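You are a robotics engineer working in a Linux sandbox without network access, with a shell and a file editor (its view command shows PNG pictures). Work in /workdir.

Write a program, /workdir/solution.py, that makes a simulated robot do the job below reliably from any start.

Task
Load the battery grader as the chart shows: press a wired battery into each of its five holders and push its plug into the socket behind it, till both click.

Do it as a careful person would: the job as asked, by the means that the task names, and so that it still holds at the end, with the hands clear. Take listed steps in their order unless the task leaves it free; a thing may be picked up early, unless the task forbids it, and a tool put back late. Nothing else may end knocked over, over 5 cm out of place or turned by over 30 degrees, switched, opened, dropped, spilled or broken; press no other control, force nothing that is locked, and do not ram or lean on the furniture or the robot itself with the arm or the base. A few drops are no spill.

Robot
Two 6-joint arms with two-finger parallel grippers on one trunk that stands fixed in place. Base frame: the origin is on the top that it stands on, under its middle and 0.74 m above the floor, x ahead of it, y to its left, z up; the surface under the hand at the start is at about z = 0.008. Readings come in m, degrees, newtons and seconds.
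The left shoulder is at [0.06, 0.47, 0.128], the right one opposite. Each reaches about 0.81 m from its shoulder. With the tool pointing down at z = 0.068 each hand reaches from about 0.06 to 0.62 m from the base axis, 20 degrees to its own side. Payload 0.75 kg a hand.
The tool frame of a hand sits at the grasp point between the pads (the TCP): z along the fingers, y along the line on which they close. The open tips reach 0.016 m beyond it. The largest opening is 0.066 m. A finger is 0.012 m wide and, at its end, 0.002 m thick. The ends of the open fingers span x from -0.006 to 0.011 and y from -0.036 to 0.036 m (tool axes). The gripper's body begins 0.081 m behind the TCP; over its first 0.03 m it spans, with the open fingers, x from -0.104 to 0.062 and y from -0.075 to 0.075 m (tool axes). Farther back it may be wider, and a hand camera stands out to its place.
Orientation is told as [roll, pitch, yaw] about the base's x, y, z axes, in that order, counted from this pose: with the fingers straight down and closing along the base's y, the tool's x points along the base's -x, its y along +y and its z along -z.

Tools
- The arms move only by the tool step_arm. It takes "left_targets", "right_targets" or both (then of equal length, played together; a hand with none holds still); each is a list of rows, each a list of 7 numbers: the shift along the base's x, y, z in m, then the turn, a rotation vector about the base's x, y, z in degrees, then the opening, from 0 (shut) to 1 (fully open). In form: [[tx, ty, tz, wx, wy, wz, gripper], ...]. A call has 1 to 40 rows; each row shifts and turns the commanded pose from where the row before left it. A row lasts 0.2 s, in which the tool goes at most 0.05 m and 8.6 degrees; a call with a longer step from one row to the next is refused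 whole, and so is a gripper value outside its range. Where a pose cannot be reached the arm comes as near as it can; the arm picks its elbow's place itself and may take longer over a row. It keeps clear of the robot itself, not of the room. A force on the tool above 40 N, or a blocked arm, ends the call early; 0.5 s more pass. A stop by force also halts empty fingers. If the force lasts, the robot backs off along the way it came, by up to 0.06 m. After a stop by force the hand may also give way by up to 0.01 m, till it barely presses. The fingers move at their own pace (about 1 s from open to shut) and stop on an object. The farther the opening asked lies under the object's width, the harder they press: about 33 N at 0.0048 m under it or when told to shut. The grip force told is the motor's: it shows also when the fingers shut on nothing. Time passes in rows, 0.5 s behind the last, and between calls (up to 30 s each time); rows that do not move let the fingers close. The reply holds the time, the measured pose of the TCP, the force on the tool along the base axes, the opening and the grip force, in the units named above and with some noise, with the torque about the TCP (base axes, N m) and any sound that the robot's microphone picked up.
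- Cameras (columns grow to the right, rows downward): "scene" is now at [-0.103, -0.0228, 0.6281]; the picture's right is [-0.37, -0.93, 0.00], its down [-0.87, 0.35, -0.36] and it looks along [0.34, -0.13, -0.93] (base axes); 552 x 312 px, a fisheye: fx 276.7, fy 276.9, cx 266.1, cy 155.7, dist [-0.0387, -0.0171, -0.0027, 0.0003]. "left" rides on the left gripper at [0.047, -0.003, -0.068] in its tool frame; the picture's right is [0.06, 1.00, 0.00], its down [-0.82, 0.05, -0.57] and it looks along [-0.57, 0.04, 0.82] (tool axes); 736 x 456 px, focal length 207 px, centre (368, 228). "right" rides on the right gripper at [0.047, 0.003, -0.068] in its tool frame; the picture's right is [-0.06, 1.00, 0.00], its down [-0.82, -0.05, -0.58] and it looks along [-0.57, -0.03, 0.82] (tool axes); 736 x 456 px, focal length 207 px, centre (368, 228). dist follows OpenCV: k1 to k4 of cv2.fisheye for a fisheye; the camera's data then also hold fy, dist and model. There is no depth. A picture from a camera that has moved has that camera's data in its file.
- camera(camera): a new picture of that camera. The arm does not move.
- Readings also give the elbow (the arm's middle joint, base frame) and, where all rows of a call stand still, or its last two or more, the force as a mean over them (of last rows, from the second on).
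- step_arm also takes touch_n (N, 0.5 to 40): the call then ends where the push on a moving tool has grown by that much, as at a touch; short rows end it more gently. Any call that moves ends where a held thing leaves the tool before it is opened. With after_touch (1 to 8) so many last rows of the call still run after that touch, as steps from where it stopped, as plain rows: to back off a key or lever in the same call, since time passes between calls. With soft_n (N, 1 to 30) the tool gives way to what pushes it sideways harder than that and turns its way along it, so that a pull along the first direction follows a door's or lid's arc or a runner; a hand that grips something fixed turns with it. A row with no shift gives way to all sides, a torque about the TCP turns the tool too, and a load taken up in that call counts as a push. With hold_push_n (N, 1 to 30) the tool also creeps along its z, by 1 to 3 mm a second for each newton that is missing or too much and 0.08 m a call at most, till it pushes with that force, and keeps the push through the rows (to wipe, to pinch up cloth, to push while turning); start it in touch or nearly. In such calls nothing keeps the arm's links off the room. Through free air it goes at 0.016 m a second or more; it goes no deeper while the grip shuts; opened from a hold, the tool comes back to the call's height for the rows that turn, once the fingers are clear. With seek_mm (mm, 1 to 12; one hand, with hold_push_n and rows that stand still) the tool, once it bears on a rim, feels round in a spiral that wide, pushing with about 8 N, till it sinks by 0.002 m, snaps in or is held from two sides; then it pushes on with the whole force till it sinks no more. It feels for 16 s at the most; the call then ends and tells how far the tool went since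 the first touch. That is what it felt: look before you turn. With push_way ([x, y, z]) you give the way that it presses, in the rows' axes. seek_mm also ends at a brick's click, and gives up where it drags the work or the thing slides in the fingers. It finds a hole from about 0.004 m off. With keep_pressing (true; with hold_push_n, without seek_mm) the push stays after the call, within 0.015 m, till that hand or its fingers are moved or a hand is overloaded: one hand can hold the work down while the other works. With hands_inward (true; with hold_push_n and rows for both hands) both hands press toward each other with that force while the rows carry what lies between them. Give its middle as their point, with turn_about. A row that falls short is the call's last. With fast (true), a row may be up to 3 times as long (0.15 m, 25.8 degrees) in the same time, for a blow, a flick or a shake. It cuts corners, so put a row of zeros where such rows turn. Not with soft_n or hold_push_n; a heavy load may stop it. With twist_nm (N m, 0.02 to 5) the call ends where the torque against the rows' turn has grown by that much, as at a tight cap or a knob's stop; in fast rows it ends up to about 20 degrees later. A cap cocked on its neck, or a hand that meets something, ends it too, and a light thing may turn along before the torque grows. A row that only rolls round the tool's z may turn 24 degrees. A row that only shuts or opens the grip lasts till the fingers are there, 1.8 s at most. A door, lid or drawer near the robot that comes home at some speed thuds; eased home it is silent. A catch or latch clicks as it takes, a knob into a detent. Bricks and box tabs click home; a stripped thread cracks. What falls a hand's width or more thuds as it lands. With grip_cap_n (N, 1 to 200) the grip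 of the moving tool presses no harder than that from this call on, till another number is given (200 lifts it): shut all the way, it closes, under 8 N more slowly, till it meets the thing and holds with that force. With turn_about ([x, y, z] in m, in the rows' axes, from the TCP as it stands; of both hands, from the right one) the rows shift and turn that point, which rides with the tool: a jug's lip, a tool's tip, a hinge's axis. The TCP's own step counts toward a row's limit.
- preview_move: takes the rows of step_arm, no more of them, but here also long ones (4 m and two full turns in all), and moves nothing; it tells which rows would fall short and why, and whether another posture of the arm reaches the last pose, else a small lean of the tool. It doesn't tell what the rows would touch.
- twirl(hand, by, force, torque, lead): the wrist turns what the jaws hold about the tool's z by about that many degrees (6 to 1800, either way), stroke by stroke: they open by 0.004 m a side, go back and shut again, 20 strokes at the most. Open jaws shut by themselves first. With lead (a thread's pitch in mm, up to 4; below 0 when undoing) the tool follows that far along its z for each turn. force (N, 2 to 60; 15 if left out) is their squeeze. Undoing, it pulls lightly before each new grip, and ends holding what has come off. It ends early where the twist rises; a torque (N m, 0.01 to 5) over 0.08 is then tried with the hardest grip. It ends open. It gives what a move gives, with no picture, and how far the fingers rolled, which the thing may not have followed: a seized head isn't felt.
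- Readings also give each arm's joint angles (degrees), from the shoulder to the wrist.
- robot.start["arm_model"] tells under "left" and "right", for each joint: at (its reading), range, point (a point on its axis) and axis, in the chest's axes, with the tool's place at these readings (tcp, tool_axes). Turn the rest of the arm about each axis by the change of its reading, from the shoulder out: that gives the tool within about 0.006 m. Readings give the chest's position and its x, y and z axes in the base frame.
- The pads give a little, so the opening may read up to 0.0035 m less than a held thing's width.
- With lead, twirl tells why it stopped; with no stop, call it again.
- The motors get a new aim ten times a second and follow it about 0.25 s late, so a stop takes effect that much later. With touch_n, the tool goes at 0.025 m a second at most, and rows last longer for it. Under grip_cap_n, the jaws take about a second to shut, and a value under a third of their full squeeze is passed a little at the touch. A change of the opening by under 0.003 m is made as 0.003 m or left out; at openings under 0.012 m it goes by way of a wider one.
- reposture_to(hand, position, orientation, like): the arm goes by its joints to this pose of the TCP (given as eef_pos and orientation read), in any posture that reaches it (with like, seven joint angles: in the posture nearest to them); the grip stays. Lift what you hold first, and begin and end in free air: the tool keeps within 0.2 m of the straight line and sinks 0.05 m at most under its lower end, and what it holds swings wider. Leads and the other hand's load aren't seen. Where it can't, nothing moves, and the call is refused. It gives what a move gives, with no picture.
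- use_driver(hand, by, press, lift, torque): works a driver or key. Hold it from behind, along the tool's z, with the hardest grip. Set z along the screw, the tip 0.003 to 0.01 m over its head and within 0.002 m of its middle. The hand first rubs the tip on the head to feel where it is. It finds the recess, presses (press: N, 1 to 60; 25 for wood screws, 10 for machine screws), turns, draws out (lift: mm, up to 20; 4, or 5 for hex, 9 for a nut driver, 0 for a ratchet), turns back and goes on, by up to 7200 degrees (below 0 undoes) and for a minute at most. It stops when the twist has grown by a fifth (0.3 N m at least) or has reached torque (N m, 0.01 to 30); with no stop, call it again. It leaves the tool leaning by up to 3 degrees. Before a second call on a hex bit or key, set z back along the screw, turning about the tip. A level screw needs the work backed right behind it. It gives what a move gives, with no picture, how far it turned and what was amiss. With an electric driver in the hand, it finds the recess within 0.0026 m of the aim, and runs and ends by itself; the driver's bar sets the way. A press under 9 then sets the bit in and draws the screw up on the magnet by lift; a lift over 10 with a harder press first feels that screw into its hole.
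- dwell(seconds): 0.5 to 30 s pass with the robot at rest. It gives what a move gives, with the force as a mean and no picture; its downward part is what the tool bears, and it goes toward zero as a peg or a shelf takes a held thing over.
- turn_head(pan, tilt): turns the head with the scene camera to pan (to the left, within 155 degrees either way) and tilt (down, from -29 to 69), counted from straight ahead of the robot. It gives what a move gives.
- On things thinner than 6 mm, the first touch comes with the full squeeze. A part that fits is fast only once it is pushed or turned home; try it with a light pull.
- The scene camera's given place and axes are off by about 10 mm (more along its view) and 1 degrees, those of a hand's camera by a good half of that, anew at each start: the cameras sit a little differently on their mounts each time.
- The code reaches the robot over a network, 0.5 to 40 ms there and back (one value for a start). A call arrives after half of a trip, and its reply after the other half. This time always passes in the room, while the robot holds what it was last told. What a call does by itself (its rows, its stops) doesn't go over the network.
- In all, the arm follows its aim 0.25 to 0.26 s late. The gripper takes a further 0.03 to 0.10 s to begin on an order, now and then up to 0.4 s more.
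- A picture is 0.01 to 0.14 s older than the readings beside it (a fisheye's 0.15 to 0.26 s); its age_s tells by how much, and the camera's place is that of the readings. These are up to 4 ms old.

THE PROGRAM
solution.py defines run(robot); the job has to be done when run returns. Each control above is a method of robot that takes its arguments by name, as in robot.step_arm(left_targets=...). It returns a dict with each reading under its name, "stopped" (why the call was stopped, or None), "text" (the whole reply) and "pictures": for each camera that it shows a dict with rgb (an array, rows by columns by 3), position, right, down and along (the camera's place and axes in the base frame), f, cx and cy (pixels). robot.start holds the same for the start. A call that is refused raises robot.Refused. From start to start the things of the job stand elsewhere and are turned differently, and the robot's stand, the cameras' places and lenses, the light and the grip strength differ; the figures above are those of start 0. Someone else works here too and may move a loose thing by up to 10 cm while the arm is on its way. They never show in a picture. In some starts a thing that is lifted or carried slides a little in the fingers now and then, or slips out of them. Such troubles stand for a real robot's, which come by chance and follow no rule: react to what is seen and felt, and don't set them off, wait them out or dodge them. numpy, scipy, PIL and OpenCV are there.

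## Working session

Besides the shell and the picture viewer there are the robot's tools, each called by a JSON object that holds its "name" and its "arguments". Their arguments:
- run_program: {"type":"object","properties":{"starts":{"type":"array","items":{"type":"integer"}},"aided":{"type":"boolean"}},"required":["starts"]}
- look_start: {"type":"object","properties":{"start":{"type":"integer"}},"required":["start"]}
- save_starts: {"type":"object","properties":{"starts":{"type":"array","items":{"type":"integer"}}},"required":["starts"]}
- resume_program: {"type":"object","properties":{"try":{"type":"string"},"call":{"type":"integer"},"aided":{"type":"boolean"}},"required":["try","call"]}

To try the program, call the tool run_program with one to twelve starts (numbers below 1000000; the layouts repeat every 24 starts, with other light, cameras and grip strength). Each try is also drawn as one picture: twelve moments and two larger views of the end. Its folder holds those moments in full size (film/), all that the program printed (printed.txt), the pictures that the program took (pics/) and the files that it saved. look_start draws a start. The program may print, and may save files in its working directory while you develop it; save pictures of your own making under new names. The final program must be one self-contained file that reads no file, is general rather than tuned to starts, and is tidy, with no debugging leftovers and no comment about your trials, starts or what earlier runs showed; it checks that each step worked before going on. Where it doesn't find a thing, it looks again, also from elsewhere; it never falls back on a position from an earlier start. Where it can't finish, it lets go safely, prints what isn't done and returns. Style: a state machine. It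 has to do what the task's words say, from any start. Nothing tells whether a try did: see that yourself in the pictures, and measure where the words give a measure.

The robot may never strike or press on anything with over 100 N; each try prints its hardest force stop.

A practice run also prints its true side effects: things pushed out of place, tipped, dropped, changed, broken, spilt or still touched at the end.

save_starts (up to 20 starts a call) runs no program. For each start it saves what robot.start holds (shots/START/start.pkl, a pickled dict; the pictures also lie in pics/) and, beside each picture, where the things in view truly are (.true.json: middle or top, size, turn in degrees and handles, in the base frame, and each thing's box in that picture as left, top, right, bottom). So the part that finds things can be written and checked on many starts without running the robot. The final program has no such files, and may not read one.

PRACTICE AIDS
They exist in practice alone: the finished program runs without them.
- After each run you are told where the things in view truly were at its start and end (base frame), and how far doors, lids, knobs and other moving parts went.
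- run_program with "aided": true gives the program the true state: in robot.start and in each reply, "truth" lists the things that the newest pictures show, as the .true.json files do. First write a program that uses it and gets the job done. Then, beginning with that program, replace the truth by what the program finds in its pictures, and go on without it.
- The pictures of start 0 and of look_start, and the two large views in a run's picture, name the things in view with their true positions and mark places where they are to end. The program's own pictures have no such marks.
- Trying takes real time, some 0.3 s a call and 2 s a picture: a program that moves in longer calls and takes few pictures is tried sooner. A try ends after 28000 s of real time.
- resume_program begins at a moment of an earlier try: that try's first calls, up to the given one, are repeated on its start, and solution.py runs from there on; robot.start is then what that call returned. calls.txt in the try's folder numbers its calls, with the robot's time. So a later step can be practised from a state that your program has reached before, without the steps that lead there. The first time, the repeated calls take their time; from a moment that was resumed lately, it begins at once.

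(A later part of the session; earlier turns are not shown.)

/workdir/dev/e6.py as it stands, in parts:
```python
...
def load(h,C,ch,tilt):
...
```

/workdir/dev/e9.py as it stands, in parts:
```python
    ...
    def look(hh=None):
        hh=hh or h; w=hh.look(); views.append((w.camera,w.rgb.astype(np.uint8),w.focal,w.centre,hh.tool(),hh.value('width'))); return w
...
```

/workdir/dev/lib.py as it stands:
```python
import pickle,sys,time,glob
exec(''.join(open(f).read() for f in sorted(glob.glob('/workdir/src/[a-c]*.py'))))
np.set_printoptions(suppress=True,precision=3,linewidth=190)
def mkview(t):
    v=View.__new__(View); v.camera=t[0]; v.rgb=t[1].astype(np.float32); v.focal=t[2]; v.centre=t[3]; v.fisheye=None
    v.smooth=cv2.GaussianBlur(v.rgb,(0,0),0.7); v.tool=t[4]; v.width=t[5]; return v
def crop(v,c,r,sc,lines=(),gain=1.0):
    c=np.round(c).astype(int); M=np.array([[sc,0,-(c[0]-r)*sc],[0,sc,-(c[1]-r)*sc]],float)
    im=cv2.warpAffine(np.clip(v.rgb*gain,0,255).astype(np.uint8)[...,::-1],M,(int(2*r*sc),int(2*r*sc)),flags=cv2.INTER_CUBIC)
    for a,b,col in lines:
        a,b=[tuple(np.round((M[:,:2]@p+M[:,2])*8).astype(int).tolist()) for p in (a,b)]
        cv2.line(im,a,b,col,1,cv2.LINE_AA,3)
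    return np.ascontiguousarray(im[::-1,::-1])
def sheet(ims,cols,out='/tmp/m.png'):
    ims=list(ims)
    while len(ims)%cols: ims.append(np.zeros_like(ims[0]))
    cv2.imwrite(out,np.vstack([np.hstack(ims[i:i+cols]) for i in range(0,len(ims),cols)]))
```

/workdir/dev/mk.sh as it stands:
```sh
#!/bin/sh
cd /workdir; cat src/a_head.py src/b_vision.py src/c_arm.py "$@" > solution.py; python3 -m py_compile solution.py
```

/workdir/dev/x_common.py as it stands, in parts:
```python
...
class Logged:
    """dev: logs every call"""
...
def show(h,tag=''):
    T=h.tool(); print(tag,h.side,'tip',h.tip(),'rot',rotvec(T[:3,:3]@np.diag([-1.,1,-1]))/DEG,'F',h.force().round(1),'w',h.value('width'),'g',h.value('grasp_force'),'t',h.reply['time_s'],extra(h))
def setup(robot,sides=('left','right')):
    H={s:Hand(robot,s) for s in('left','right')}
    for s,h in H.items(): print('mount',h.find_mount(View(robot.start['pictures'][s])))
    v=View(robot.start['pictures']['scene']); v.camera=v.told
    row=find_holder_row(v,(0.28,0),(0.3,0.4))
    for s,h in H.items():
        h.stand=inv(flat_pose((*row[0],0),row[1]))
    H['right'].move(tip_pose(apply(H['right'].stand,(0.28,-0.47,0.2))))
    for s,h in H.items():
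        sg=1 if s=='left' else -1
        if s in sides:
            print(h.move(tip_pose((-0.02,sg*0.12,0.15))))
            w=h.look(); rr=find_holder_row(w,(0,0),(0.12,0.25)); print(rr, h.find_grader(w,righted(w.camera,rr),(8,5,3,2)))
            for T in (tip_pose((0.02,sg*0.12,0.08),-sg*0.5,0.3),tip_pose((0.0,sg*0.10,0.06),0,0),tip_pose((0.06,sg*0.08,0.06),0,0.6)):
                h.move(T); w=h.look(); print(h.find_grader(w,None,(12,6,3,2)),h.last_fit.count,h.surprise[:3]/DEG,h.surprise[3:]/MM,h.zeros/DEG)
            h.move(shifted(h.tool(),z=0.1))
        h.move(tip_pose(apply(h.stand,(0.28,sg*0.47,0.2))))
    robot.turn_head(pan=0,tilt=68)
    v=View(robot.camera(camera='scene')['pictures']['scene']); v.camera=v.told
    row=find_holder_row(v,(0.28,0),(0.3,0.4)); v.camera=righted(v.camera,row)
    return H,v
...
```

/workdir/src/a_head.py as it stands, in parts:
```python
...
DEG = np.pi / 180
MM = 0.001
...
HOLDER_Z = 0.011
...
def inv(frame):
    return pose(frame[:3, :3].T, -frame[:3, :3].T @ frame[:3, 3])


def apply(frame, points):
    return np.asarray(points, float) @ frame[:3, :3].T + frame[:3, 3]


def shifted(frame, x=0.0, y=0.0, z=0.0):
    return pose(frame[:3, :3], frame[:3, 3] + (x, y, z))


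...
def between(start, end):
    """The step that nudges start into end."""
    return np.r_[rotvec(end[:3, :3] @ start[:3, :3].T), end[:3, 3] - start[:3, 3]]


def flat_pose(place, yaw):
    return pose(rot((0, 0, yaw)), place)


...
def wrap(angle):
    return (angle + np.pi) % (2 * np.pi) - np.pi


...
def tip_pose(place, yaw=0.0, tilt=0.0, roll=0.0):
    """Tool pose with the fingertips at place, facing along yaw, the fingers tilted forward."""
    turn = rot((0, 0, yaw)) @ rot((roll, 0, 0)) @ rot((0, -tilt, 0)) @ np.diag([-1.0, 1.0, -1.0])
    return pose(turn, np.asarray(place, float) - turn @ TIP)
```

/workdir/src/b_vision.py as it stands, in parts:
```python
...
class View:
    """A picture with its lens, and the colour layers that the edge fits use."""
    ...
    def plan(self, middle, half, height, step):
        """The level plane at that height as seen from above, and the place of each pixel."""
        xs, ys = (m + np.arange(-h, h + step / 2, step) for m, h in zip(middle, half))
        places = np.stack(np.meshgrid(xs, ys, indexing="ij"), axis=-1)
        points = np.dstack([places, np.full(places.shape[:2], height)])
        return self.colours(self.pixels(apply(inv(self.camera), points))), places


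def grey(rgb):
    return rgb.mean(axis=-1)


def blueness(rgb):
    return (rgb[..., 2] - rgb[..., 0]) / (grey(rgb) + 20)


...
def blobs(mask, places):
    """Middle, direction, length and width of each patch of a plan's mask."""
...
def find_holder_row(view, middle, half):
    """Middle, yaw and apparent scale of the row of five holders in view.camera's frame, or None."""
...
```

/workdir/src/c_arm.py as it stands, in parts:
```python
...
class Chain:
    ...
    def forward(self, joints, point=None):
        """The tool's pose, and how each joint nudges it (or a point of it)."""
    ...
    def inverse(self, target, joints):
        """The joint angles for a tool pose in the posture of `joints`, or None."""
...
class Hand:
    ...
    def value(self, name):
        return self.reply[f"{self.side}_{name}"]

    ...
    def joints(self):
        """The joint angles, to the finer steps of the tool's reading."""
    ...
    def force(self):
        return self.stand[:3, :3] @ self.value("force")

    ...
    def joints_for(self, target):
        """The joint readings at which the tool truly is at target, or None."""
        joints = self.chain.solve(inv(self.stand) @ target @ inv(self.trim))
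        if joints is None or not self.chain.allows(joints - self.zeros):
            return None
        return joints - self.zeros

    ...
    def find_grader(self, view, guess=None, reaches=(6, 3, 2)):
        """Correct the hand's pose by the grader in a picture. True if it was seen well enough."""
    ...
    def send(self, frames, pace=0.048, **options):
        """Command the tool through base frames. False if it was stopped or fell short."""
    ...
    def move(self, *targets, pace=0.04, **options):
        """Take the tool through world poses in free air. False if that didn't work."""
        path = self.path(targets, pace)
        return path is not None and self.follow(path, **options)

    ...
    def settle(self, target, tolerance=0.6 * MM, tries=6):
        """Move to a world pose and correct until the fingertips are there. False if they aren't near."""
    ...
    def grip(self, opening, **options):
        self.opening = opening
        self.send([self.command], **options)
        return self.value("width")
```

View /workdir/runs/010_start1/film.png

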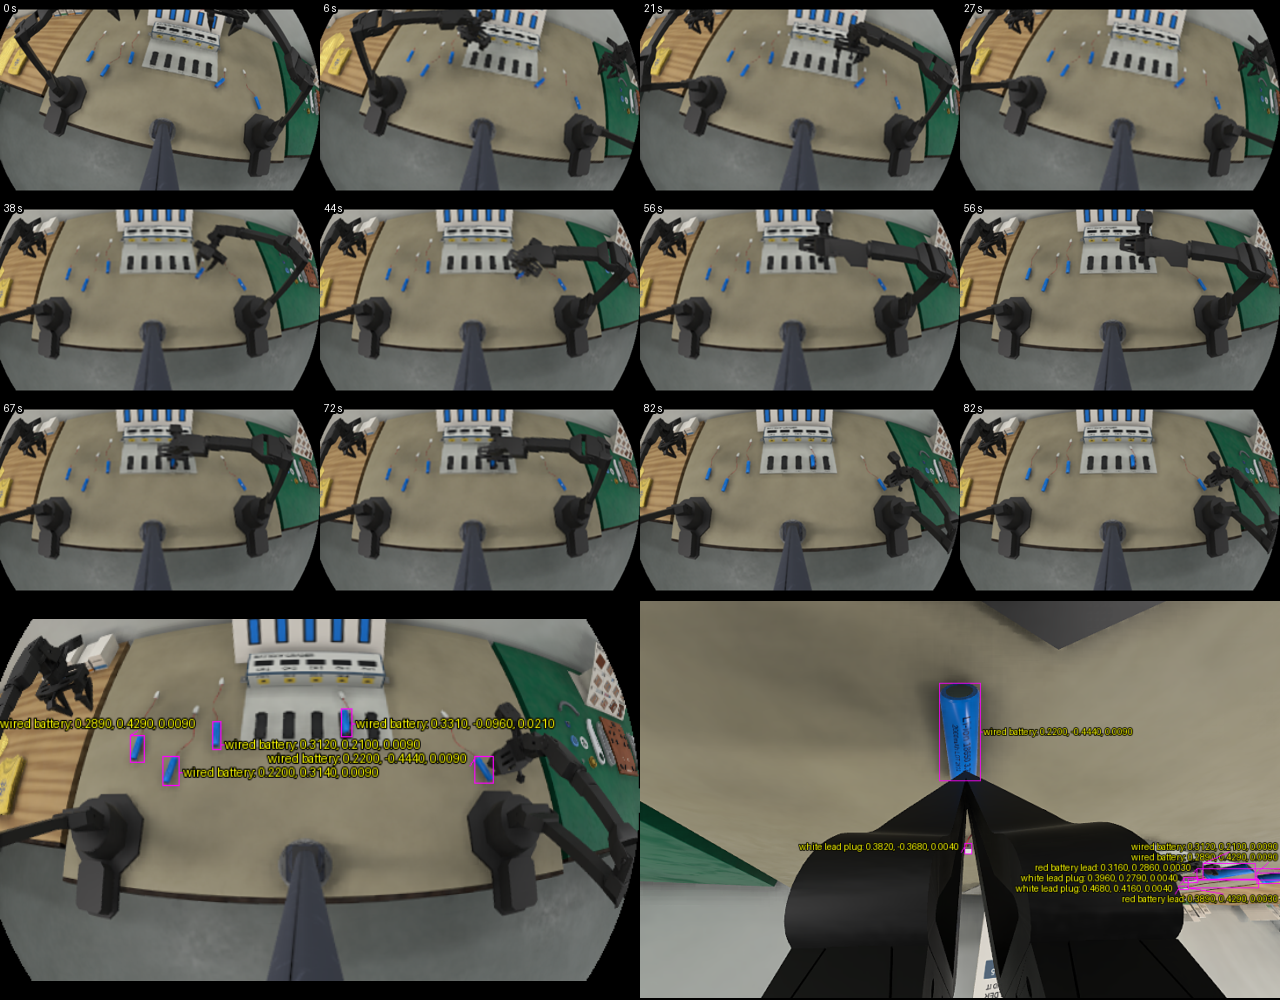

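```bash
cd /workdir && ls runs/010_start1/pics | grep png | tr '\n' ' '; echo; cut -c1-230 runs/010_start1/printed.txt | sed -n 12,50p
```

```text
000_left.png 000_right.png 000_scene.png 003_left.png 006_left.png 008_left.png 010_left.png 015_right.png 017_right.png 020_right.png 022_right.png 027_scene.png 030_right.png 033_right.png 047_right.png 049_right.png 052_right.png 053_scene.png 055_right.png 062_right.png 079_right.png 084_right.png 086_right.png 088_right.png 089_right.png 090_right.png 091_scene.png 092_right.png 093_right.png 
True 106 [-0.0851 -0.0574  0.063 ] [-0.5097  0.1248 -0.4014] [-0.0014 -0.0586 -0.0064  0.2671  1.8507 -2.5809]
[(array([-0.1099,  0.3441]), np.float64(2.9739538886969763), np.float64(0.06386816843547766), np.float64(0.01948284719813184)), (array([-0.1094, -0.4124]), np.float64(-2.7128990939535718), np.float64(0.062149293252985266), np.floa
True
cell 41 [-0.0524 -0.1948  0.0032] 142.0501507875817 -2.6022733955208626 base [ 0.271  -0.2241  0.0029] [np.float32(0.34947294), np.float32(0.13443342)]
True
cell 51 [-0.0557 -0.1921  0.0096] -37.63750868104326 0.7101908108074516 base [ 0.2678 -0.2214  0.0094] [np.float32(-0.18674679), np.float32(0.45565358)]
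misses [3.8655 4.0499 2.1362 1.6981 2.786  4.2389 3.9589 3.314 ]
 right tip [-0.0549 -0.1942  0.0102] rot [ -6.4818 -19.0729 -38.2078] F [-4.3 -2.   7.7] w 0.0328 g 0.1 t 50.4 ['stops so far: 1, the hardest at 43 N', 'stopped in row 1 (right hand): the force on the tool passed its limit at 43 N
gripped right tip [-0.0533 -0.1933  0.0102] rot [ -6.1373 -19.3357 -37.8799] F [0.1 0.1 0.6] w 0.0174 g 27.9 t 51.4 ['stops so far: 1, the hardest at 43 N']
held 42 [ 0.      0.4147 -1.3603] [-0.835   0.0361 -0.9638] [0.0073 0.     0.0163]
True
True
True
True 98 [-0.0118 -0.0009  0.019 ] [ 0.077   0.3973 -0.0435]
held 43 [ 0.      0.7315 -0.2177] [-0.5267  0.0183  0.4066] [0.0077 0.0001 0.0158]
True 98 [ 0.0223 -0.0153 -0.0177] [ 0.0035  0.1818 -0.006 ]
held 44 [0.     0.7466 0.0668] [-0.5386 -0.089   0.6996] [ 0.0079 -0.      0.0149]
misses [6.6185 1.4302 1.7911 1.5277 1.82   1.1943 1.4408 2.7404 1.0627 1.5084]
z 0.008 cell [ 0.0007 -0.0661  0.0284] right tip [ 0.0052 -0.066   0.029 ] rot [  0.4875 -21.3998   1.4312] F [-0.7  0.1  2.3] w 0.0174 g 27.7 t 66.9 ['stops so far: 1, the hardest at 43 N']
z 0.002 cell [ 0.0006 -0.066   0.0259] right tip [ 0.0051 -0.0659  0.0265] rot [  0.3512 -21.3244   1.625 ] F [-0.8 -1.4  8.2] w 0.0174 g 28.2 t 68.0 ['stops so far: 1, the hardest at 43 N']
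z -0.004 cell [ 0.0005 -0.0659  0.0235] right tip [ 0.005  -0.0657  0.0241] rot [  0.4897 -21.6268   1.7152] F [-3.5 -4.9 15.4] w 0.0174 g 28.5 t 69.0 ['stops so far: 1, the hardest at 43 N']
z -0.01 cell [ 0.0006 -0.066   0.0234] right tip [ 0.0051 -0.0658  0.0241] rot [  0.57   -21.8313   1.6726] F [-8.2 -8.9 20.8] w 0.0174 g 27.8 t 70.1 ['stops so far: 1, the hardest at 43 N']
z -0.016 cell [ 0.0006 -0.066   0.0232] right tip [ 0.0051 -0.0659  0.0239] rot [  0.6633 -21.8834   1.4818] F [-12.3 -13.5  30. ] w 0.0174 g 28.1 t 71.0 ['stops so far: 1, the hardest at 43 N']
z -0.022 cell [ 0.0023 -0.066   0.0167] right tip [ 0.0068 -0.0659  0.0174] rot [  0.8061 -22.0086   1.1209] F [-10.6 -13.2  28.5] w 0.0174 g 27.9 t 72.0 ['heard: snap', 'stops so far: 1, the hardest at 43 N']
True
cell 52 [-0.1081 -0.4133  0.0088] 25.213942754712722 -0.3805765741970954 base [ 0.2144 -0.4424  0.0086] [np.float32(0.07302199), np.float32(0.24022718)]
True
cell 57 [-0.1087 -0.4138  0.0092] -154.88796615193692 -0.6108857531147984 base [ 0.2138 -0.4429  0.009 ] [np.float32(0.07618649), np.float32(0.0044084787)]
misses []
 right tip [-0.1076 -0.413   0.0357] rot [  4.3159 -19.7316  25.0265] F [0.1 0.4 1.1] w 0.0403 g 0.0 t 81.0 ['stops so far: 1, the hardest at 43 N']
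gripped right tip [-0.1085 -0.4125  0.0335] rot [  4.4933 -19.4714  25.0922] F [-0.5 -0.3  0.5] w 0.0 g 20.0 t 82.2 ['stops so far: 1, the hardest at 43 N']
held 44 [-0.      0.4492  0.3179] [-0.1998 -1.046  -0.1844] [ 0.0122 -0.001   0.0385]
False
False
False
True 27 [-0.0321  0.1835  0.489 ] [-0.3568  0.0591 -0.2815]
held 44 [-0.      0.0584 -0.042 ] [ 0.1028  0.0706 -0.1068] [ 0.0123 -0.001   0.0384]
True 27 [0.0253 0.1152 0.3936] [ 1.1672 -0.5154 -0.2265]
held 45 [ 0.      0.1638 -0.0997] [-0.0521  0.0175  0.1236] [ 0.0123 -0.001   0.0385]
```

```bash
cd /workdir && cat > dev/odd.py <<'EOF'
exec(open('/workdir/dev/lib.py').read())
import json
for s in range(24):
    th={}
    for c in ('scene',):
        T=json.load(open(f'shots/{s}/pics/000_{c}.true.json'))['things']
    st=pickle.load(open(f'shots/{s}/start.pkl','rb')); v=View(st['pictures']['scene']); v.camera=v.told
    row=find_holder_row(v,(0.28,0),(0.3,0.4))
    out=[]
    for i,t in enumerate(T):
        if t['name']=='wired battery':
            p=T[i+1] if i+1<len(T) and T[i+1]['name']=='white lead plug' else None
            C=flat_pose(t['centre'],(t['yaw']+90)*DEG)
            o='(%.2f,%.2f,%.0f|%4d'%(t['centre'][0],t['centre'][1],t['centre'][2]*1000,wrap((t['yaw']+90)*DEG)/DEG)
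            if p:
                r=apply(inv(C),p['centre'])
                if abs(r[0]-0.179)>0.006 or abs(r[1])>0.01: o+=' P%s y%d t%d'%((r*1000).round().astype(int),wrap((p['yaw']-t['yaw'])*DEG)/DEG,p['tilt'])
            else: o+=' noplug'
            out.append(o+')')
    print(s,'G%s %d'%(row[0].round(2),row[1]/DEG),' '.join(out))
EOF
python3 dev/odd.py; python3 - <<'EOF'
import pickle
st=pickle.load(open('/workdir/shots/1/start.pkl','rb'))
print(st['arm_model']['left'])
EOF
```

```text
0 G[ 0.35 -0.09] 0 (0.32,0.32,9| -11) (0.30,0.26,9|  -9) (0.15,0.14,9|  18) (0.36,-0.39,9|   4) (0.20,-0.33,9| -35)
1 G[ 0.34 -0.02] 0 (0.29,0.43,9|  -4) (0.22,0.31,9| -11) (0.31,0.21,9|   4) (0.27,-0.22,9| 143 P[-86 -27  -5] y-148 t90) (0.22,-0.44,9|  24)
2 G[ 0.32 -0.03] -1 (0.21,0.38,9|  -6) (0.21,0.32,9| -15) (0.27,0.24,9| -13) (0.23,-0.25,9|  81 P[ -34 -125   -5] y-72 t90) (0.34,-0.43,9|   4)
3 G[ 0.32 -0.03] 0 (0.38,0.37,9| -27) (0.31,0.29,9| -13) (0.27,0.21,9|  17) (0.34,-0.25,9| -24) (0.21,-0.40,9|  15)
4 G[ 0.33 -0.01] 0 (0.31,0.35,9|   4 noplug) (0.23,0.36,9| -31) (0.29,0.25,9| -18) (0.13,-0.18,9| -27) (0.21,-0.41,9|  18)
5 G[ 0.34 -0.07] 0 (0.24,0.33,9|  -4) (0.29,0.27,9|   6) (0.23,0.09,9|  36) (0.19,-0.28,9| -24) (0.22,-0.45,9|   4)
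6 G[0.34 0.08] 0 (0.19,0.52,9| -31) (0.16,0.36,9|   0) (0.37,0.30,9|  24) (0.15,-0.10,9| -31) (0.24,-0.16,9| -31)
7 G[ 0.19 -0.08] 0 (0.21,0.29,9|  -6) (0.02,0.22,9|  -4 noplug) (0.07,0.16,9|  -4) (0.12,-0.27,9|-175 P[-82  36  -5] y-174 t90) (0.23,-0.40,9|   4)
8 G[ 0.29 -0.04] 0 (0.28,0.36,9|  15) (0.21,0.27,9|  13) (0.17,0.23,9|  -4) (0.32,-0.28,9|  -9 noplug) (0.17,-0.27,9| -26 P[171  12  -5] y-2 t90)
9 G[ 0.27 -0.08] 0 (0.28,0.30,9| -15 P[183 -29  -5] y-8 t90) (0.26,0.24,9|  18) (0.17,0.16,9|  98 P[  32 -146   -5] y-93 t90) (0.12,-0.27,9| -22) (0.29,-0.47,9|  36)
10 G[ 0.32 -0.04] 1 (0.17,0.37,9|  -4) (0.17,0.18,9|   0) (0.28,0.23,9| -13) (0.31,-0.30,9| -24 P[189  14  -5] y9 t90) (0.38,-0.40,9|   0 noplug)
11 G[ 0.29 -0.07] 0 (0.12,0.30,9|   2) (0.12,0.27,9|  -2) (0.13,0.14,9|   9) (0.34,-0.31,9| -35) (0.17,-0.38,9| -36)
12 G[ 0.33 -0.03] 0 (0.15,0.34,9|  20) (0.27,0.33,9|   0) (0.32,0.20,9|   4) (0.27,-0.22,10| 135 P[-83 -33  -6] y-108 t90) (0.20,-0.44,9|  22)
13 G[ 0.29 -0.08] 0 (0.23,0.31,9|   4) (0.26,0.17,9|-168 P[-53 -53  -4] y176 t82) (0.18,0.21,9| -58 P[112  75  -4] y35 t93) (0.15,-0.29,9|  -9) (0.21,-0.47,9|  22)
14 G[ 0.27 -0.11] -1 (0.23,0.39,9|  15 P[127 -32  -5] y-44 t90) (0.11,0.26,9|  -6) (0.23,0.24,11| -11 P[129  25  -7] y33 t88) (0.21,-0.29,9| -24) (0.20,-0.50,9|  24)
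15 G[ 0.28 -0.07] 1 (0.09,0.23,9|  24) (0.23,0.24,9|   0) (0.20,0.19,9|   2) (0.14,-0.32,9| -11) (0.34,-0.41,9| -18 noplug)
16 G[ 0.32 -0.09] 0 (0.15,0.27,9|  13) (0.37,0.25,9| -29) (0.23,0.21,9|  99 P[ -67 -105   -5] y-126 t90) (0.23,-0.32,9|   0) (0.23,-0.45,9|   0)
17 G[ 0.33 -0.02] 0 (0.15,0.33,9|  33) (0.21,0.26,9| -24) (0.28,0.29,9| -11 P[128  28  -5] y4 t90) (0.18,-0.31,9|   8) (0.31,-0.41,9|  -6 noplug)
18 G[ 0.27 -0.08] 0 (0.17,0.30,9|  18) (0.27,0.26,9| -15) (0.29,0.17,9|  31) (0.11,-0.32,9|  -4) (0.26,-0.46,9|   9)
19 G[ 0.27 -0.08] 0 (0.32,0.34,9|  18) (0.21,0.27,9|   2) (0.24,0.13,9|  15) (0.09,-0.29,9| -11) (0.28,-0.41,9|  29)
20 G[ 0.3  -0.07] 0 (0.31,0.31,9| -13) (0.10,0.12,9|   2) (0.23,0.24,9| -29 P[113  64  -5] y33 t90) (0.25,-0.37,9|  -8) (0.19,-0.39,9| -31 P[131 116  -5] y33 t89)
21 G[ 0.12 -0.03] 0 (-0.06,0.27,9|  15 noplug) (0.02,0.35,9| -17) (-0.02,0.16,9|  18 noplug) (-0.02,-0.17,9| -24) (0.03,-0.26,9|   2)
22 G[ 0.33 -0.03] 0 (0.19,0.39,9|  -9) (0.29,0.28,9|  17) (0.16,0.16,9|  15) (0.19,-0.32,9|   6) (0.28,-0.31,11|  42 P[ 95 -89  -7] y-11 t89)
23 G[ 0.31 -0.08] 0 (0.39,0.34,9| -13 noplug) (0.32,0.22,9| -20) (0.39,0.16,9|  27) (0.20,-0.26,9|  -9) (0.26,-0.43,9|  -2)
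{'at': [40.29, 6.35, 0.0, 81.18, 0.02, 93.69, 40.03], 'range': [[-175.0, 175.0], [-104.0, 70.0], [0.0, 0.0], [2.0, 178.0], [-175.0, 175.0], [-105.0, 126.0], [-175.0, 175.0]], 'point': [[0.06, 0.47, -0.048], [0.06, 0.47, 0.0], [0.06, 0.47, 0.0], [0.1305, 0.4103, 0.2916], [0.2829, 0.2811, 0.3002], [0.3591, 0.2165, 0.3045], [0.3574, 0.2179, 0.1998]], 'axis': [[0.0, 0.0, -1.0], [0.6466, 0.7628, 0.0], [0.0, 0.0, 0.0], [0.6466, 0.7628, 0.0], [-0.7621, 0.646, -0.0431], [0.6467, 0.7628, -0.0003], [0.0164, -0.0135, 0.9998]], 'slides': [False, False, False, False, False, False, False], 'tcp': [0.3559, 0.2191, 0.1048], 'tool_axes': [[-0.9999, 0.0036, 0.0157], [0.0039, 0.9999, 0.0134], [-0.0156, 0.0135, -0.9998]]}
```

```bash
cd /workdir && cat > dev/e10.py <<'EOF'
def run(robot):
    robot=Logged(robot); H,v=setup(robot,('left',)); h=H['left']; D=[]
    for T in (tip_pose((0.1,0,0.05),0,30*DEG),tip_pose(apply(h.stand,(0.03,0.0,0.1))),tip_pose(apply(h.stand,(0.1,0.40,0.01)))):
        q=h.joints_for(T)
        if q is None: print('no ik'); continue
        st=between(h.command,h.chain.forward(q)[0])
        r=robot.preview_move(left_targets=[[*st[3:],*(st[:3]/DEG),1.0]]); print(r.keys()); print(r['text'])
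    h.grip(0)
    def rec(tag):
        q=h.joints(); aim=h.chain.inverse(h.command,q); J=h.chain.forward(q)[1]
        D.append((tag,aim,q,np.r_[h.value('moment'),h.value('force')],J)); show(h,tag)
        print('   lag',(aim-q)/DEG,'tau',J.T@np.r_[h.value('moment'),h.value('force')])
    for y,way,z in ((0.033,(1,0,0),0.0335),(0.165,(1,0,0),0.0335)):
        T=tip_pose((0.112,y,z),0,30*DEG)
        h.move(shifted(T,x=-0.05,z=0.1),shifted(T,x=-0.01)); h.find_grader(h.look()); h.settle(T,1*MM); rec('free')
        c0=h.command; d=h.stand[:3,:3].T@np.array(way,float)
        for s in (0.012,0.02,0.03,0.04,0.05,0.06,0.075,0.09,0.105,0.12):
            h.send([shifted(c0,*(s*d))]*3,0.005); rec('push %g'%s)
            if h.reply['stopped'] or np.linalg.norm(h.force())>22: break
        h.look()
        h.send([shifted(c0,*(s/2*d))]*3,0.005); rec('half')
        h.send([c0]*3,0.005); rec('back')
        h.move(shifted(T,x=-0.05,z=0.1))
    pickle.dump(D,open('stiff.pkl','wb'))
EOF
dev/mk.sh dev/x_common.py dev/e10.py
```

```text
(no output)
```

{"name": "run_program", "arguments": {"starts": [3]}}

```text
start 3: the program crashed; ended at 5 s after 3 calls; force stops 0; side effects: none; picture: runs/017_start3/film.png
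truly, at the start (base frame, m): red battery lead middle [0.471, 0.33, 0.003]; wired battery middle [0.38, 0.371, 0.009], turned -118.0 degrees; white lead plug middle [0.538, 0.287, 0.004], turned -118.0 degrees; red battery lead middle [0.402, 0.257, 0.004]; wired battery middle [0.307, 0.29, 0.009], turned -103.0 degrees; white lead plug middle [0.482, 0.248, 0.004], turned -103.0 degrees; red battery lead middle [0.359, 0.248, 0.003]; wired battery middle [0.266, 0.212, 0.009], turned -73.0 degrees; white lead plug middle [0.438, 0.263, 0.004], turned -73.0 degrees; red battery lead middle [0.424, -0.305, 0.003]; wired battery middle [0.337, -0.254, 0.009], turned -115.0 degrees; white lead plug middle [0.5, -0.33, 0.004], turned -115.0 degrees; red battery lead middle [0.3, -0.361, 0.003]; wired battery middle [0.207, -0.397, 0.009], turned -74.0 degrees; white lead plug middle [0.379, -0.347, 0.004], turned -74.0 degrees; loading chart middle [0.663, -0.049, 0.133], turned -92.0 degrees
truly, at the end (base frame, m): wired battery middle [0.38, 0.371, 0.009], turned -118.0 degrees; red battery lead middle [0.402, 0.257, 0.004]; wired battery middle [0.307, 0.29, 0.009], turned -103.0 degrees; white lead plug middle [0.482, 0.248, 0.004], turned -103.0 degrees; red battery lead middle [0.359, 0.248, 0.003]; wired battery middle [0.266, 0.212, 0.009], turned -73.0 degrees; red battery lead middle [0.424, -0.305, 0.003]; wired battery middle [0.337, -0.254, 0.009], turned -115.0 degrees; white lead plug middle [0.5, -0.33, 0.004], turned -115.0 degrees; red battery lead middle [0.3, -0.361, 0.003]; wired battery middle [0.207, -0.397, 0.009], turned -74.0 degrees; loading chart middle [0.663, -0.049, 0.133], turned -92.0 degrees
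mount True
mount True
True
Traceback (most recent call last):
  File "solution.py", line 706, in run
    robot=Logged(robot); H,v=setup(robot,('left',)); h=H['left']; D=[]
                             ~~~~~^^^^^^^^^^^^^^^^^
  File "solution.py", line 684, in setup
    w=h.look(); rr=find_holder_row(w,(0,0),(0.12,0.25)); print(rr, h.find_grader(w,righted(w.camera,rr),(8,5,3,2)))
                                                                                   ~~~~~~~^^^^^^^^^^^^^
  File "solution.py", line 335, in righted
    middle, yaw, scale = row
    ^^^^^^^^^^^^^^^^^^
TypeError: cannot unpack non-iterable NoneType object
```

```bash
cd /workdir && wc -l src/* solution.py; ls runs/017_start3/pics; cat > /tmp/a.py <<'EOF'
exec(open('/workdir/dev/lib.py').read())
import json
def picview(f):
    d=json.load(open(f[:-4]+'.json')); d['rgb']=cv2.imread(f)[...,::-1]; return d
d=picview('runs/017_start3/pics/003_left.png'); print({k:v for k,v in d.items() if k!='rgb'})
EOF
python3 /tmp/a.py
```

```text
   96 src/a_head.py
  242 src/b_vision.py
  319 src/c_arm.py
  728 solution.py
 1385 total
000_left.json
000_left.png
000_right.json
000_right.png
000_scene.json
000_scene.png
004_left.json
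004_left.pngTraceback (most recent call last):
  File "/tmp/a.py", line 5, in <module>
    d=picview('runs/017_start3/pics/003_left.png'); print({k:v for k,v in d.items() if k!='rgb'})
  File "/tmp/a.py", line 4, in picview
    d=json.load(open(f[:-4]+'.json')); d['rgb']=cv2.imread(f)[...,::-1]; return d
                ~~~~^^^^^^^^^^^^^^^^
FileNotFoundError: [Errno 2] No such file or directory: 'runs/017_start3/pics/003_left.json'
```

View /workdir/runs/017_start3/pics/003_left.png

```text
The path /workdir/runs/017_start3/pics/003_left.png does not exist. Please provide a valid path.
```

View /workdir/runs/017_start3/pics/004_left.png

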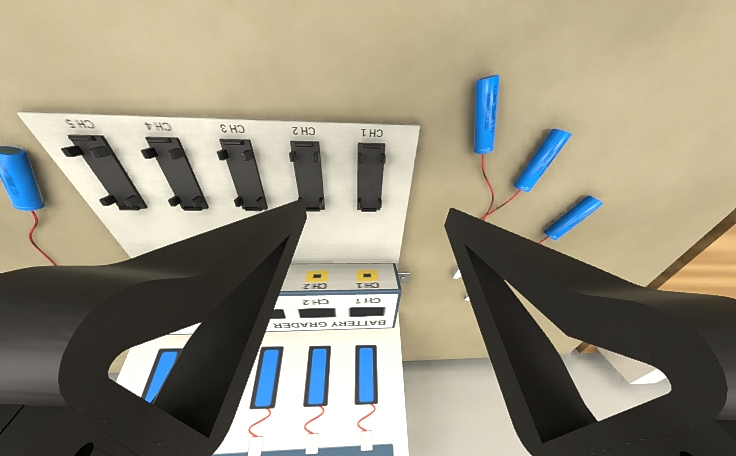

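```bash
cd /workdir && cat runs/017_start3/pics/004_left.json; cat runs/017_start3/calls.txt | cut -c1-200
```

```text
{"position": [0.2482, 0.0842, 0.232], "right": [-0.0477, 0.9988, 0.0137], "down": [0.8188, 0.0313, 0.5732], "along": [0.5721, 0.0385, -0.8193], "f": 207.4, "cx": 368.0, "cy": 228.0, "age_s": 0.033}1 3.6 s step_arm
2 5.3 s step_arm
3 5.4 s camera
```

```bash
cd /workdir && sed -i 's/tip_pose((-0.02,sg\*0.12,0.15))/tip_pose((0.03,sg*0.12,0.15),0,0.1)/' dev/x_common.py && dev/mk.sh dev/x_common.py dev/e10.py
```

```text
(no output)
```

{"name": "run_program", "arguments": {"starts": [3]}}

```text
start 3: the program crashed; ended at 5 s after 3 calls; force stops 0; side effects: none; picture: runs/018_start3/film.png
truly, at the start (base frame, m): red battery lead middle [0.471, 0.33, 0.003]; wired battery middle [0.38, 0.371, 0.009], turned -118.0 degrees; white lead plug middle [0.538, 0.287, 0.004], turned -118.0 degrees; red battery lead middle [0.402, 0.257, 0.004]; wired battery middle [0.307, 0.29, 0.009], turned -103.0 degrees; white lead plug middle [0.482, 0.248, 0.004], turned -103.0 degrees; red battery lead middle [0.359, 0.248, 0.003]; wired battery middle [0.266, 0.212, 0.009], turned -73.0 degrees; white lead plug middle [0.438, 0.263, 0.004], turned -73.0 degrees; red battery lead middle [0.424, -0.305, 0.003]; wired battery middle [0.337, -0.254, 0.009], turned -115.0 degrees; white lead plug middle [0.5, -0.33, 0.004], turned -115.0 degrees; red battery lead middle [0.3, -0.361, 0.003]; wired battery middle [0.207, -0.397, 0.009], turned -74.0 degrees; white lead plug middle [0.379, -0.347, 0.004], turned -74.0 degrees; loading chart middle [0.663, -0.049, 0.133], turned -92.0 degrees
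truly, at the end (base frame, m): red battery lead middle [0.471, 0.33, 0.003]; wired battery middle [0.38, 0.371, 0.009], turned -118.0 degrees; red battery lead middle [0.402, 0.257, 0.004]; wired battery middle [0.307, 0.29, 0.009], turned -103.0 degrees; red battery lead middle [0.359, 0.248, 0.003]; wired battery middle [0.266, 0.212, 0.009], turned -73.0 degrees; white lead plug middle [0.438, 0.263, 0.004], turned -73.0 degrees; red battery lead middle [0.424, -0.305, 0.003]; wired battery middle [0.337, -0.254, 0.009], turned -115.0 degrees; white lead plug middle [0.5, -0.33, 0.004], turned -115.0 degrees; red battery lead middle [0.3, -0.361, 0.003]; wired battery middle [0.207, -0.397, 0.009], turned -74.0 degrees; loading chart middle [0.663, -0.049, 0.133], turned -92.0 degrees
mount True
mount True
True
Traceback (most recent call last):
  File "solution.py", line 706, in run
    robot=Logged(robot); H,v=setup(robot,('left',)); h=H['left']; D=[]
                             ~~~~~^^^^^^^^^^^^^^^^^
  File "solution.py", line 684, in setup
    w=h.look(); rr=find_holder_row(w,(0,0),(0.12,0.25)); print(rr, h.find_grader(w,righted(w.camera,rr),(8,5,3,2)))
                                                                                   ~~~~~~~^^^^^^^^^^^^^
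  File "solution.py", line 335, in righted
    middle, yaw, scale = row
    ^^^^^^^^^^^^^^^^^^
TypeError: cannot unpack non-iterable NoneType object
```

```bash
cd /workdir && cat >> dev/lib.py <<'EOF'
import json
def picview(f):
    d=json.load(open(f[:-4]+'.json')); d['rgb']=cv2.imread(f)[...,::-1]; v=View(d); v.camera=v.told; return v
EOF
cat > /tmp/a.py <<'EOF'
exec(open('/workdir/dev/lib.py').read())
ims=[]
for f in ('runs/017_start3/pics/004_left.png','runs/018_start3/pics/004_left.png'):
    v=picview(f)
    rgb,places=v.plan((0.32,-0.03),(0.12,0.25),HOLDER_Z,1.5*MM)
    level=grey(rgb)
    dark = (level < 0.55 * ndimage.maximum_filter(ndimage.uniform_filter(level, 5), 25))
    for b in blobs(dark & (blueness(rgb) < 0.35), places): print(b[0],b[2:],)
    ims+= [rgb[...,::-1].astype(np.uint8),np.dstack([dark*255]*3).astype(np.uint8)]
sheet([cv2.resize(i,None,fx=1.8,fy=1.8) for i in ims],2)
EOF
python3 /tmp/a.py
```

```text
[ 0.239 -0.199] (np.float64(0.2669119985348792), np.float64(0.07147152083157025))
[0.273 0.189] (np.float64(0.051792648057923774), np.float64(0.003337862408474599))
[0.278 0.12 ] (np.float64(0.0364166453178707), np.float64(0.0013333955873665456))
[0.278 0.074] (np.float64(0.03788907059742164), np.float64(0.0017083118168535658))
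[0.337 0.094] (np.float64(0.07952376360645501), np.float64(0.02868638603893201))
[ 0.389 -0.028] (np.float64(0.21654851516426876), np.float64(0.0747714686557841))
[ 0.341 -0.044] (np.float64(0.08240269368892833), np.float64(0.033417913344721197))
[ 0.343 -0.115] (np.float64(0.0842605830759571), np.float64(0.03702225867848615))
[ 0.345 -0.189] (np.float64(0.08513578017649007), np.float64(0.04186813472531271))
[ 0.346 -0.264] (np.float64(0.06384560207692364), np.float64(0.010175272142022239))
[0.398 0.209] (np.float64(0.058825799147257156), np.float64(0.022161692519305984))
[ 0.287 -0.081] (np.float64(0.5205609908721821), np.float64(0.09243903365127609))
[ 0.339 -0.044] (np.float64(0.08123286322119418), np.float64(0.03369458000244738))
[0.338 0.026] (np.float64(0.07965857264543907), np.float64(0.029931801274637664))
[0.337 0.094] (np.float64(0.07794293453695535), np.float64(0.028854938470017633))
[ 0.34  -0.115] (np.float64(0.08230733788493892), np.float64(0.03769175898350888))
[0.438 0.007] (np.float64(0.01655097665968234), np.float64(0.005758451719450774))
```

View /tmp/m.png

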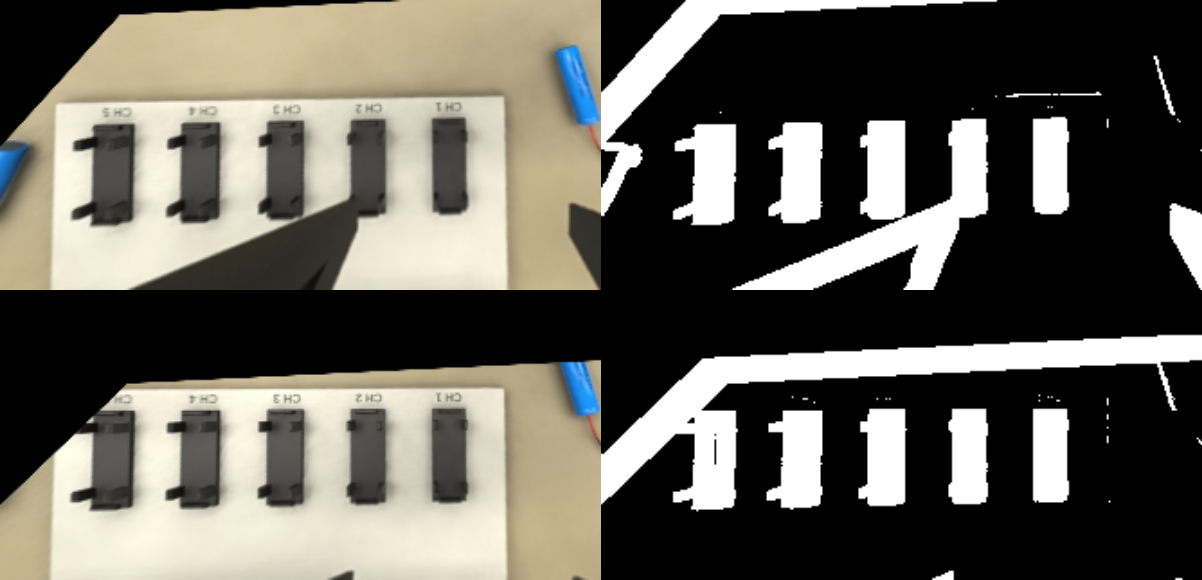

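```bash
cd /workdir && sed -i 's/    dark = (level < 0.55 \* ndimage.maximum_filter(ndimage.uniform_filter(level, 5), 25))/    dark = (level > 0) \& (level < 0.55 * ndimage.maximum_filter(ndimage.uniform_filter(level, 5), 25))/' src/b_vision.py && sed -i 's/tip_pose((0.03,sg\*0.12,0.15),0,0.1)/tip_pose((0.015,sg*0.10,0.17),0,0.0)/' dev/x_common.py && dev/mk.sh dev/x_common.py dev/e10.py && grep -n "level > 0" solution.py
```

```text
314:    dark = (level > 0) & (level < 0.55 * ndimage.maximum_filter(ndimage.uniform_filter(level, 5), 25))
```

{"name": "run_program", "arguments": {"starts": [3]}}

```text
start 3: the program ran to its end; ended at 56 s after 43 calls; force stops 0; side effects: none; picture: runs/019_start3/film.png
truly, at the start (base frame, m): red battery lead middle [0.471, 0.33, 0.003]; wired battery middle [0.38, 0.371, 0.009], turned -118.0 degrees; white lead plug middle [0.538, 0.287, 0.004], turned -118.0 degrees; red battery lead middle [0.402, 0.257, 0.004]; wired battery middle [0.307, 0.29, 0.009], turned -103.0 degrees; white lead plug middle [0.482, 0.248, 0.004], turned -103.0 degrees; red battery lead middle [0.359, 0.248, 0.003]; wired battery middle [0.266, 0.212, 0.009], turned -73.0 degrees; white lead plug middle [0.438, 0.263, 0.004], turned -73.0 degrees; red battery lead middle [0.424, -0.305, 0.003]; wired battery middle [0.337, -0.254, 0.009], turned -115.0 degrees; white lead plug middle [0.5, -0.33, 0.004], turned -115.0 degrees; red battery lead middle [0.3, -0.361, 0.003]; wired battery middle [0.207, -0.397, 0.009], turned -74.0 degrees; white lead plug middle [0.379, -0.347, 0.004], turned -74.0 degrees; loading chart middle [0.663, -0.049, 0.133], turned -92.0 degrees
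truly, at the end (base frame, m): red battery lead middle [0.471, 0.33, 0.003]; wired battery middle [0.38, 0.371, 0.009], turned -118.0 degrees; white lead plug middle [0.538, 0.287, 0.004], turned -118.0 degrees; red battery lead middle [0.402, 0.257, 0.004]; wired battery middle [0.307, 0.29, 0.009], turned -103.0 degrees; white lead plug middle [0.482, 0.248, 0.004], turned -103.0 degrees; red battery lead middle [0.359, 0.248, 0.003]; wired battery middle [0.266, 0.212, 0.009], turned -73.0 degrees; white lead plug middle [0.438, 0.263, 0.004], turned -73.0 degrees; wired battery middle [0.337, -0.254, 0.009], turned -115.0 degrees; white lead plug middle [0.5, -0.33, 0.004], turned -115.0 degrees; red battery lead middle [0.3, -0.361, 0.003]; wired battery middle [0.207, -0.397, 0.009], turned -74.0 degrees; loading chart middle [0.663, -0.049, 0.133], turned -92.0 degrees
4]
push 0.012 left tip [0.1194 0.034  0.0352] rot [  0.0804 -29.2272  -0.0123] F [-6.1  6.8  1.9] w 0.0 g 21.9 t 31.5 []
   lag [-0.5545  0.7662 -2.4499  0.0923  0.8986 -0.497 ] tau [ 0.2777 -0.5261  1.492   0.2934  1.5086  0.0159]
push 0.02 left tip [0.1193 0.0314 0.0345] rot [  0.1651 -28.6947  -0.417 ] F [-11.2   8.    3.1] w 0.0 g 21.4 t 32.8 []
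   lag [-1.2522  1.1263 -3.0897 -0.199   0.6478 -0.6799] tau [ 2.1791 -0.9073  2.0229  0.8367  2.1024  0.0349]
push 0.03 left tip [0.1193 0.0276 0.0333] rot [  0.3964 -27.8817  -0.9804] F [-17.3  14.1   5.1] w 0.0 g 21.3 t 34.4 []
   lag [-2.1056  1.3562 -3.4876 -0.6839  0.0135 -0.6949] tau [ 2.7861 -1.3943  3.3612  1.2052  3.6712  0.0596]
half left tip [0.1194 0.0269 0.0295] rot [ -0.2067 -29.0748  -1.0218] F [-0.8 -5.1  1.7] w 0.0 g 21.5 t 36.1 []
   lag [-1.0588 -0.3441 -1.429  -0.1386  1.1764  0.0304] tau [ 2.3281 -1.3102 -1.5326  0.3356 -0.9564 -0.0115]
back left tip [0.1154 0.0371 0.0239] rot [  0.8275 -29.0075   0.2254] F [ 2.6 -4.9 -0.8] w 0.0 g 21.9 t 37.9 []
   lag [ 0.2332 -1.0647 -1.1974  0.068   0.9708 -0.091 ] tau [ 0.597   0.048  -1.1039  0.018  -1.0051  0.0047]
free left tip [0.1122 0.1652 0.0334] rot [  0.0621 -30.2132  -0.1548] F [-1.9  3.3  0.6] w 0.0 g 22.1 t 46.0 []
   lag [-0.092   0.6717 -1.7907  0.6787  0.5429 -0.6644] tau [-0.5593 -0.0185  1.0332  0.049   0.6855 -0.0027]
push 0.012 left tip [0.1196 0.1615 0.0327] rot [  0.0451 -29.8519  -0.504 ] F [-6.3  5.2  3.3] w 0.0 g 21.7 t 47.5 []
   lag [-0.6938  0.6333 -1.7274  0.4018  0.2248 -0.6415] tau [ 0.1742 -1.0534  1.5244  0.3108  1.2086  0.0452]
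push 0.02 left tip [0.1196 0.1594 0.0312] rot [  0.255  -29.174   -0.9837] F [-15.7   8.6   7.2] w 0.0 g 21.6 t 48.9 []
   lag [-1.4443  0.927  -2.2876 -0.0379 -0.2069 -0.5692] tau [ 2.1101 -2.3322  3.0802  0.9415  2.3003  0.0508]
push 0.03 left tip [0.1194 0.1574 0.0296] rot [  0.5793 -28.2754  -1.3357] F [-23.4  14.1  11.7] w 0.0 g 21.9 t 50.4 []
   lag [-2.3604  1.3612 -3.0434 -0.5609 -0.8899 -0.7055] tau [ 2.7229 -3.7782  4.6632  1.3396  3.748   0.038 ]
half left tip [0.1194 0.157  0.0297] rot [  0.2385 -29.0245  -1.0807] F [-9.8  2.1  6.7] w 0.0 g 21.5 t 52.2 []
   lag [-1.1178 -0.0538 -0.8952 -0.6107 -0.4198  0.36  ] tau [ 2.5692 -2.6089  0.5344  0.669   0.8719  0.0166]
back left tip [0.1166 0.1643 0.0267] rot [  0.5708 -29.7326  -0.2903] F [ 2.3 -2.5 -1.4] w 0.0 g 21.4 t 53.8 []
   lag [ 0.3028 -0.838  -0.5206  0.2804  0.3494  0.1296] tau [ 0.1441  0.5059 -0.5844 -0.0526 -0.4783 -0.0234]
```

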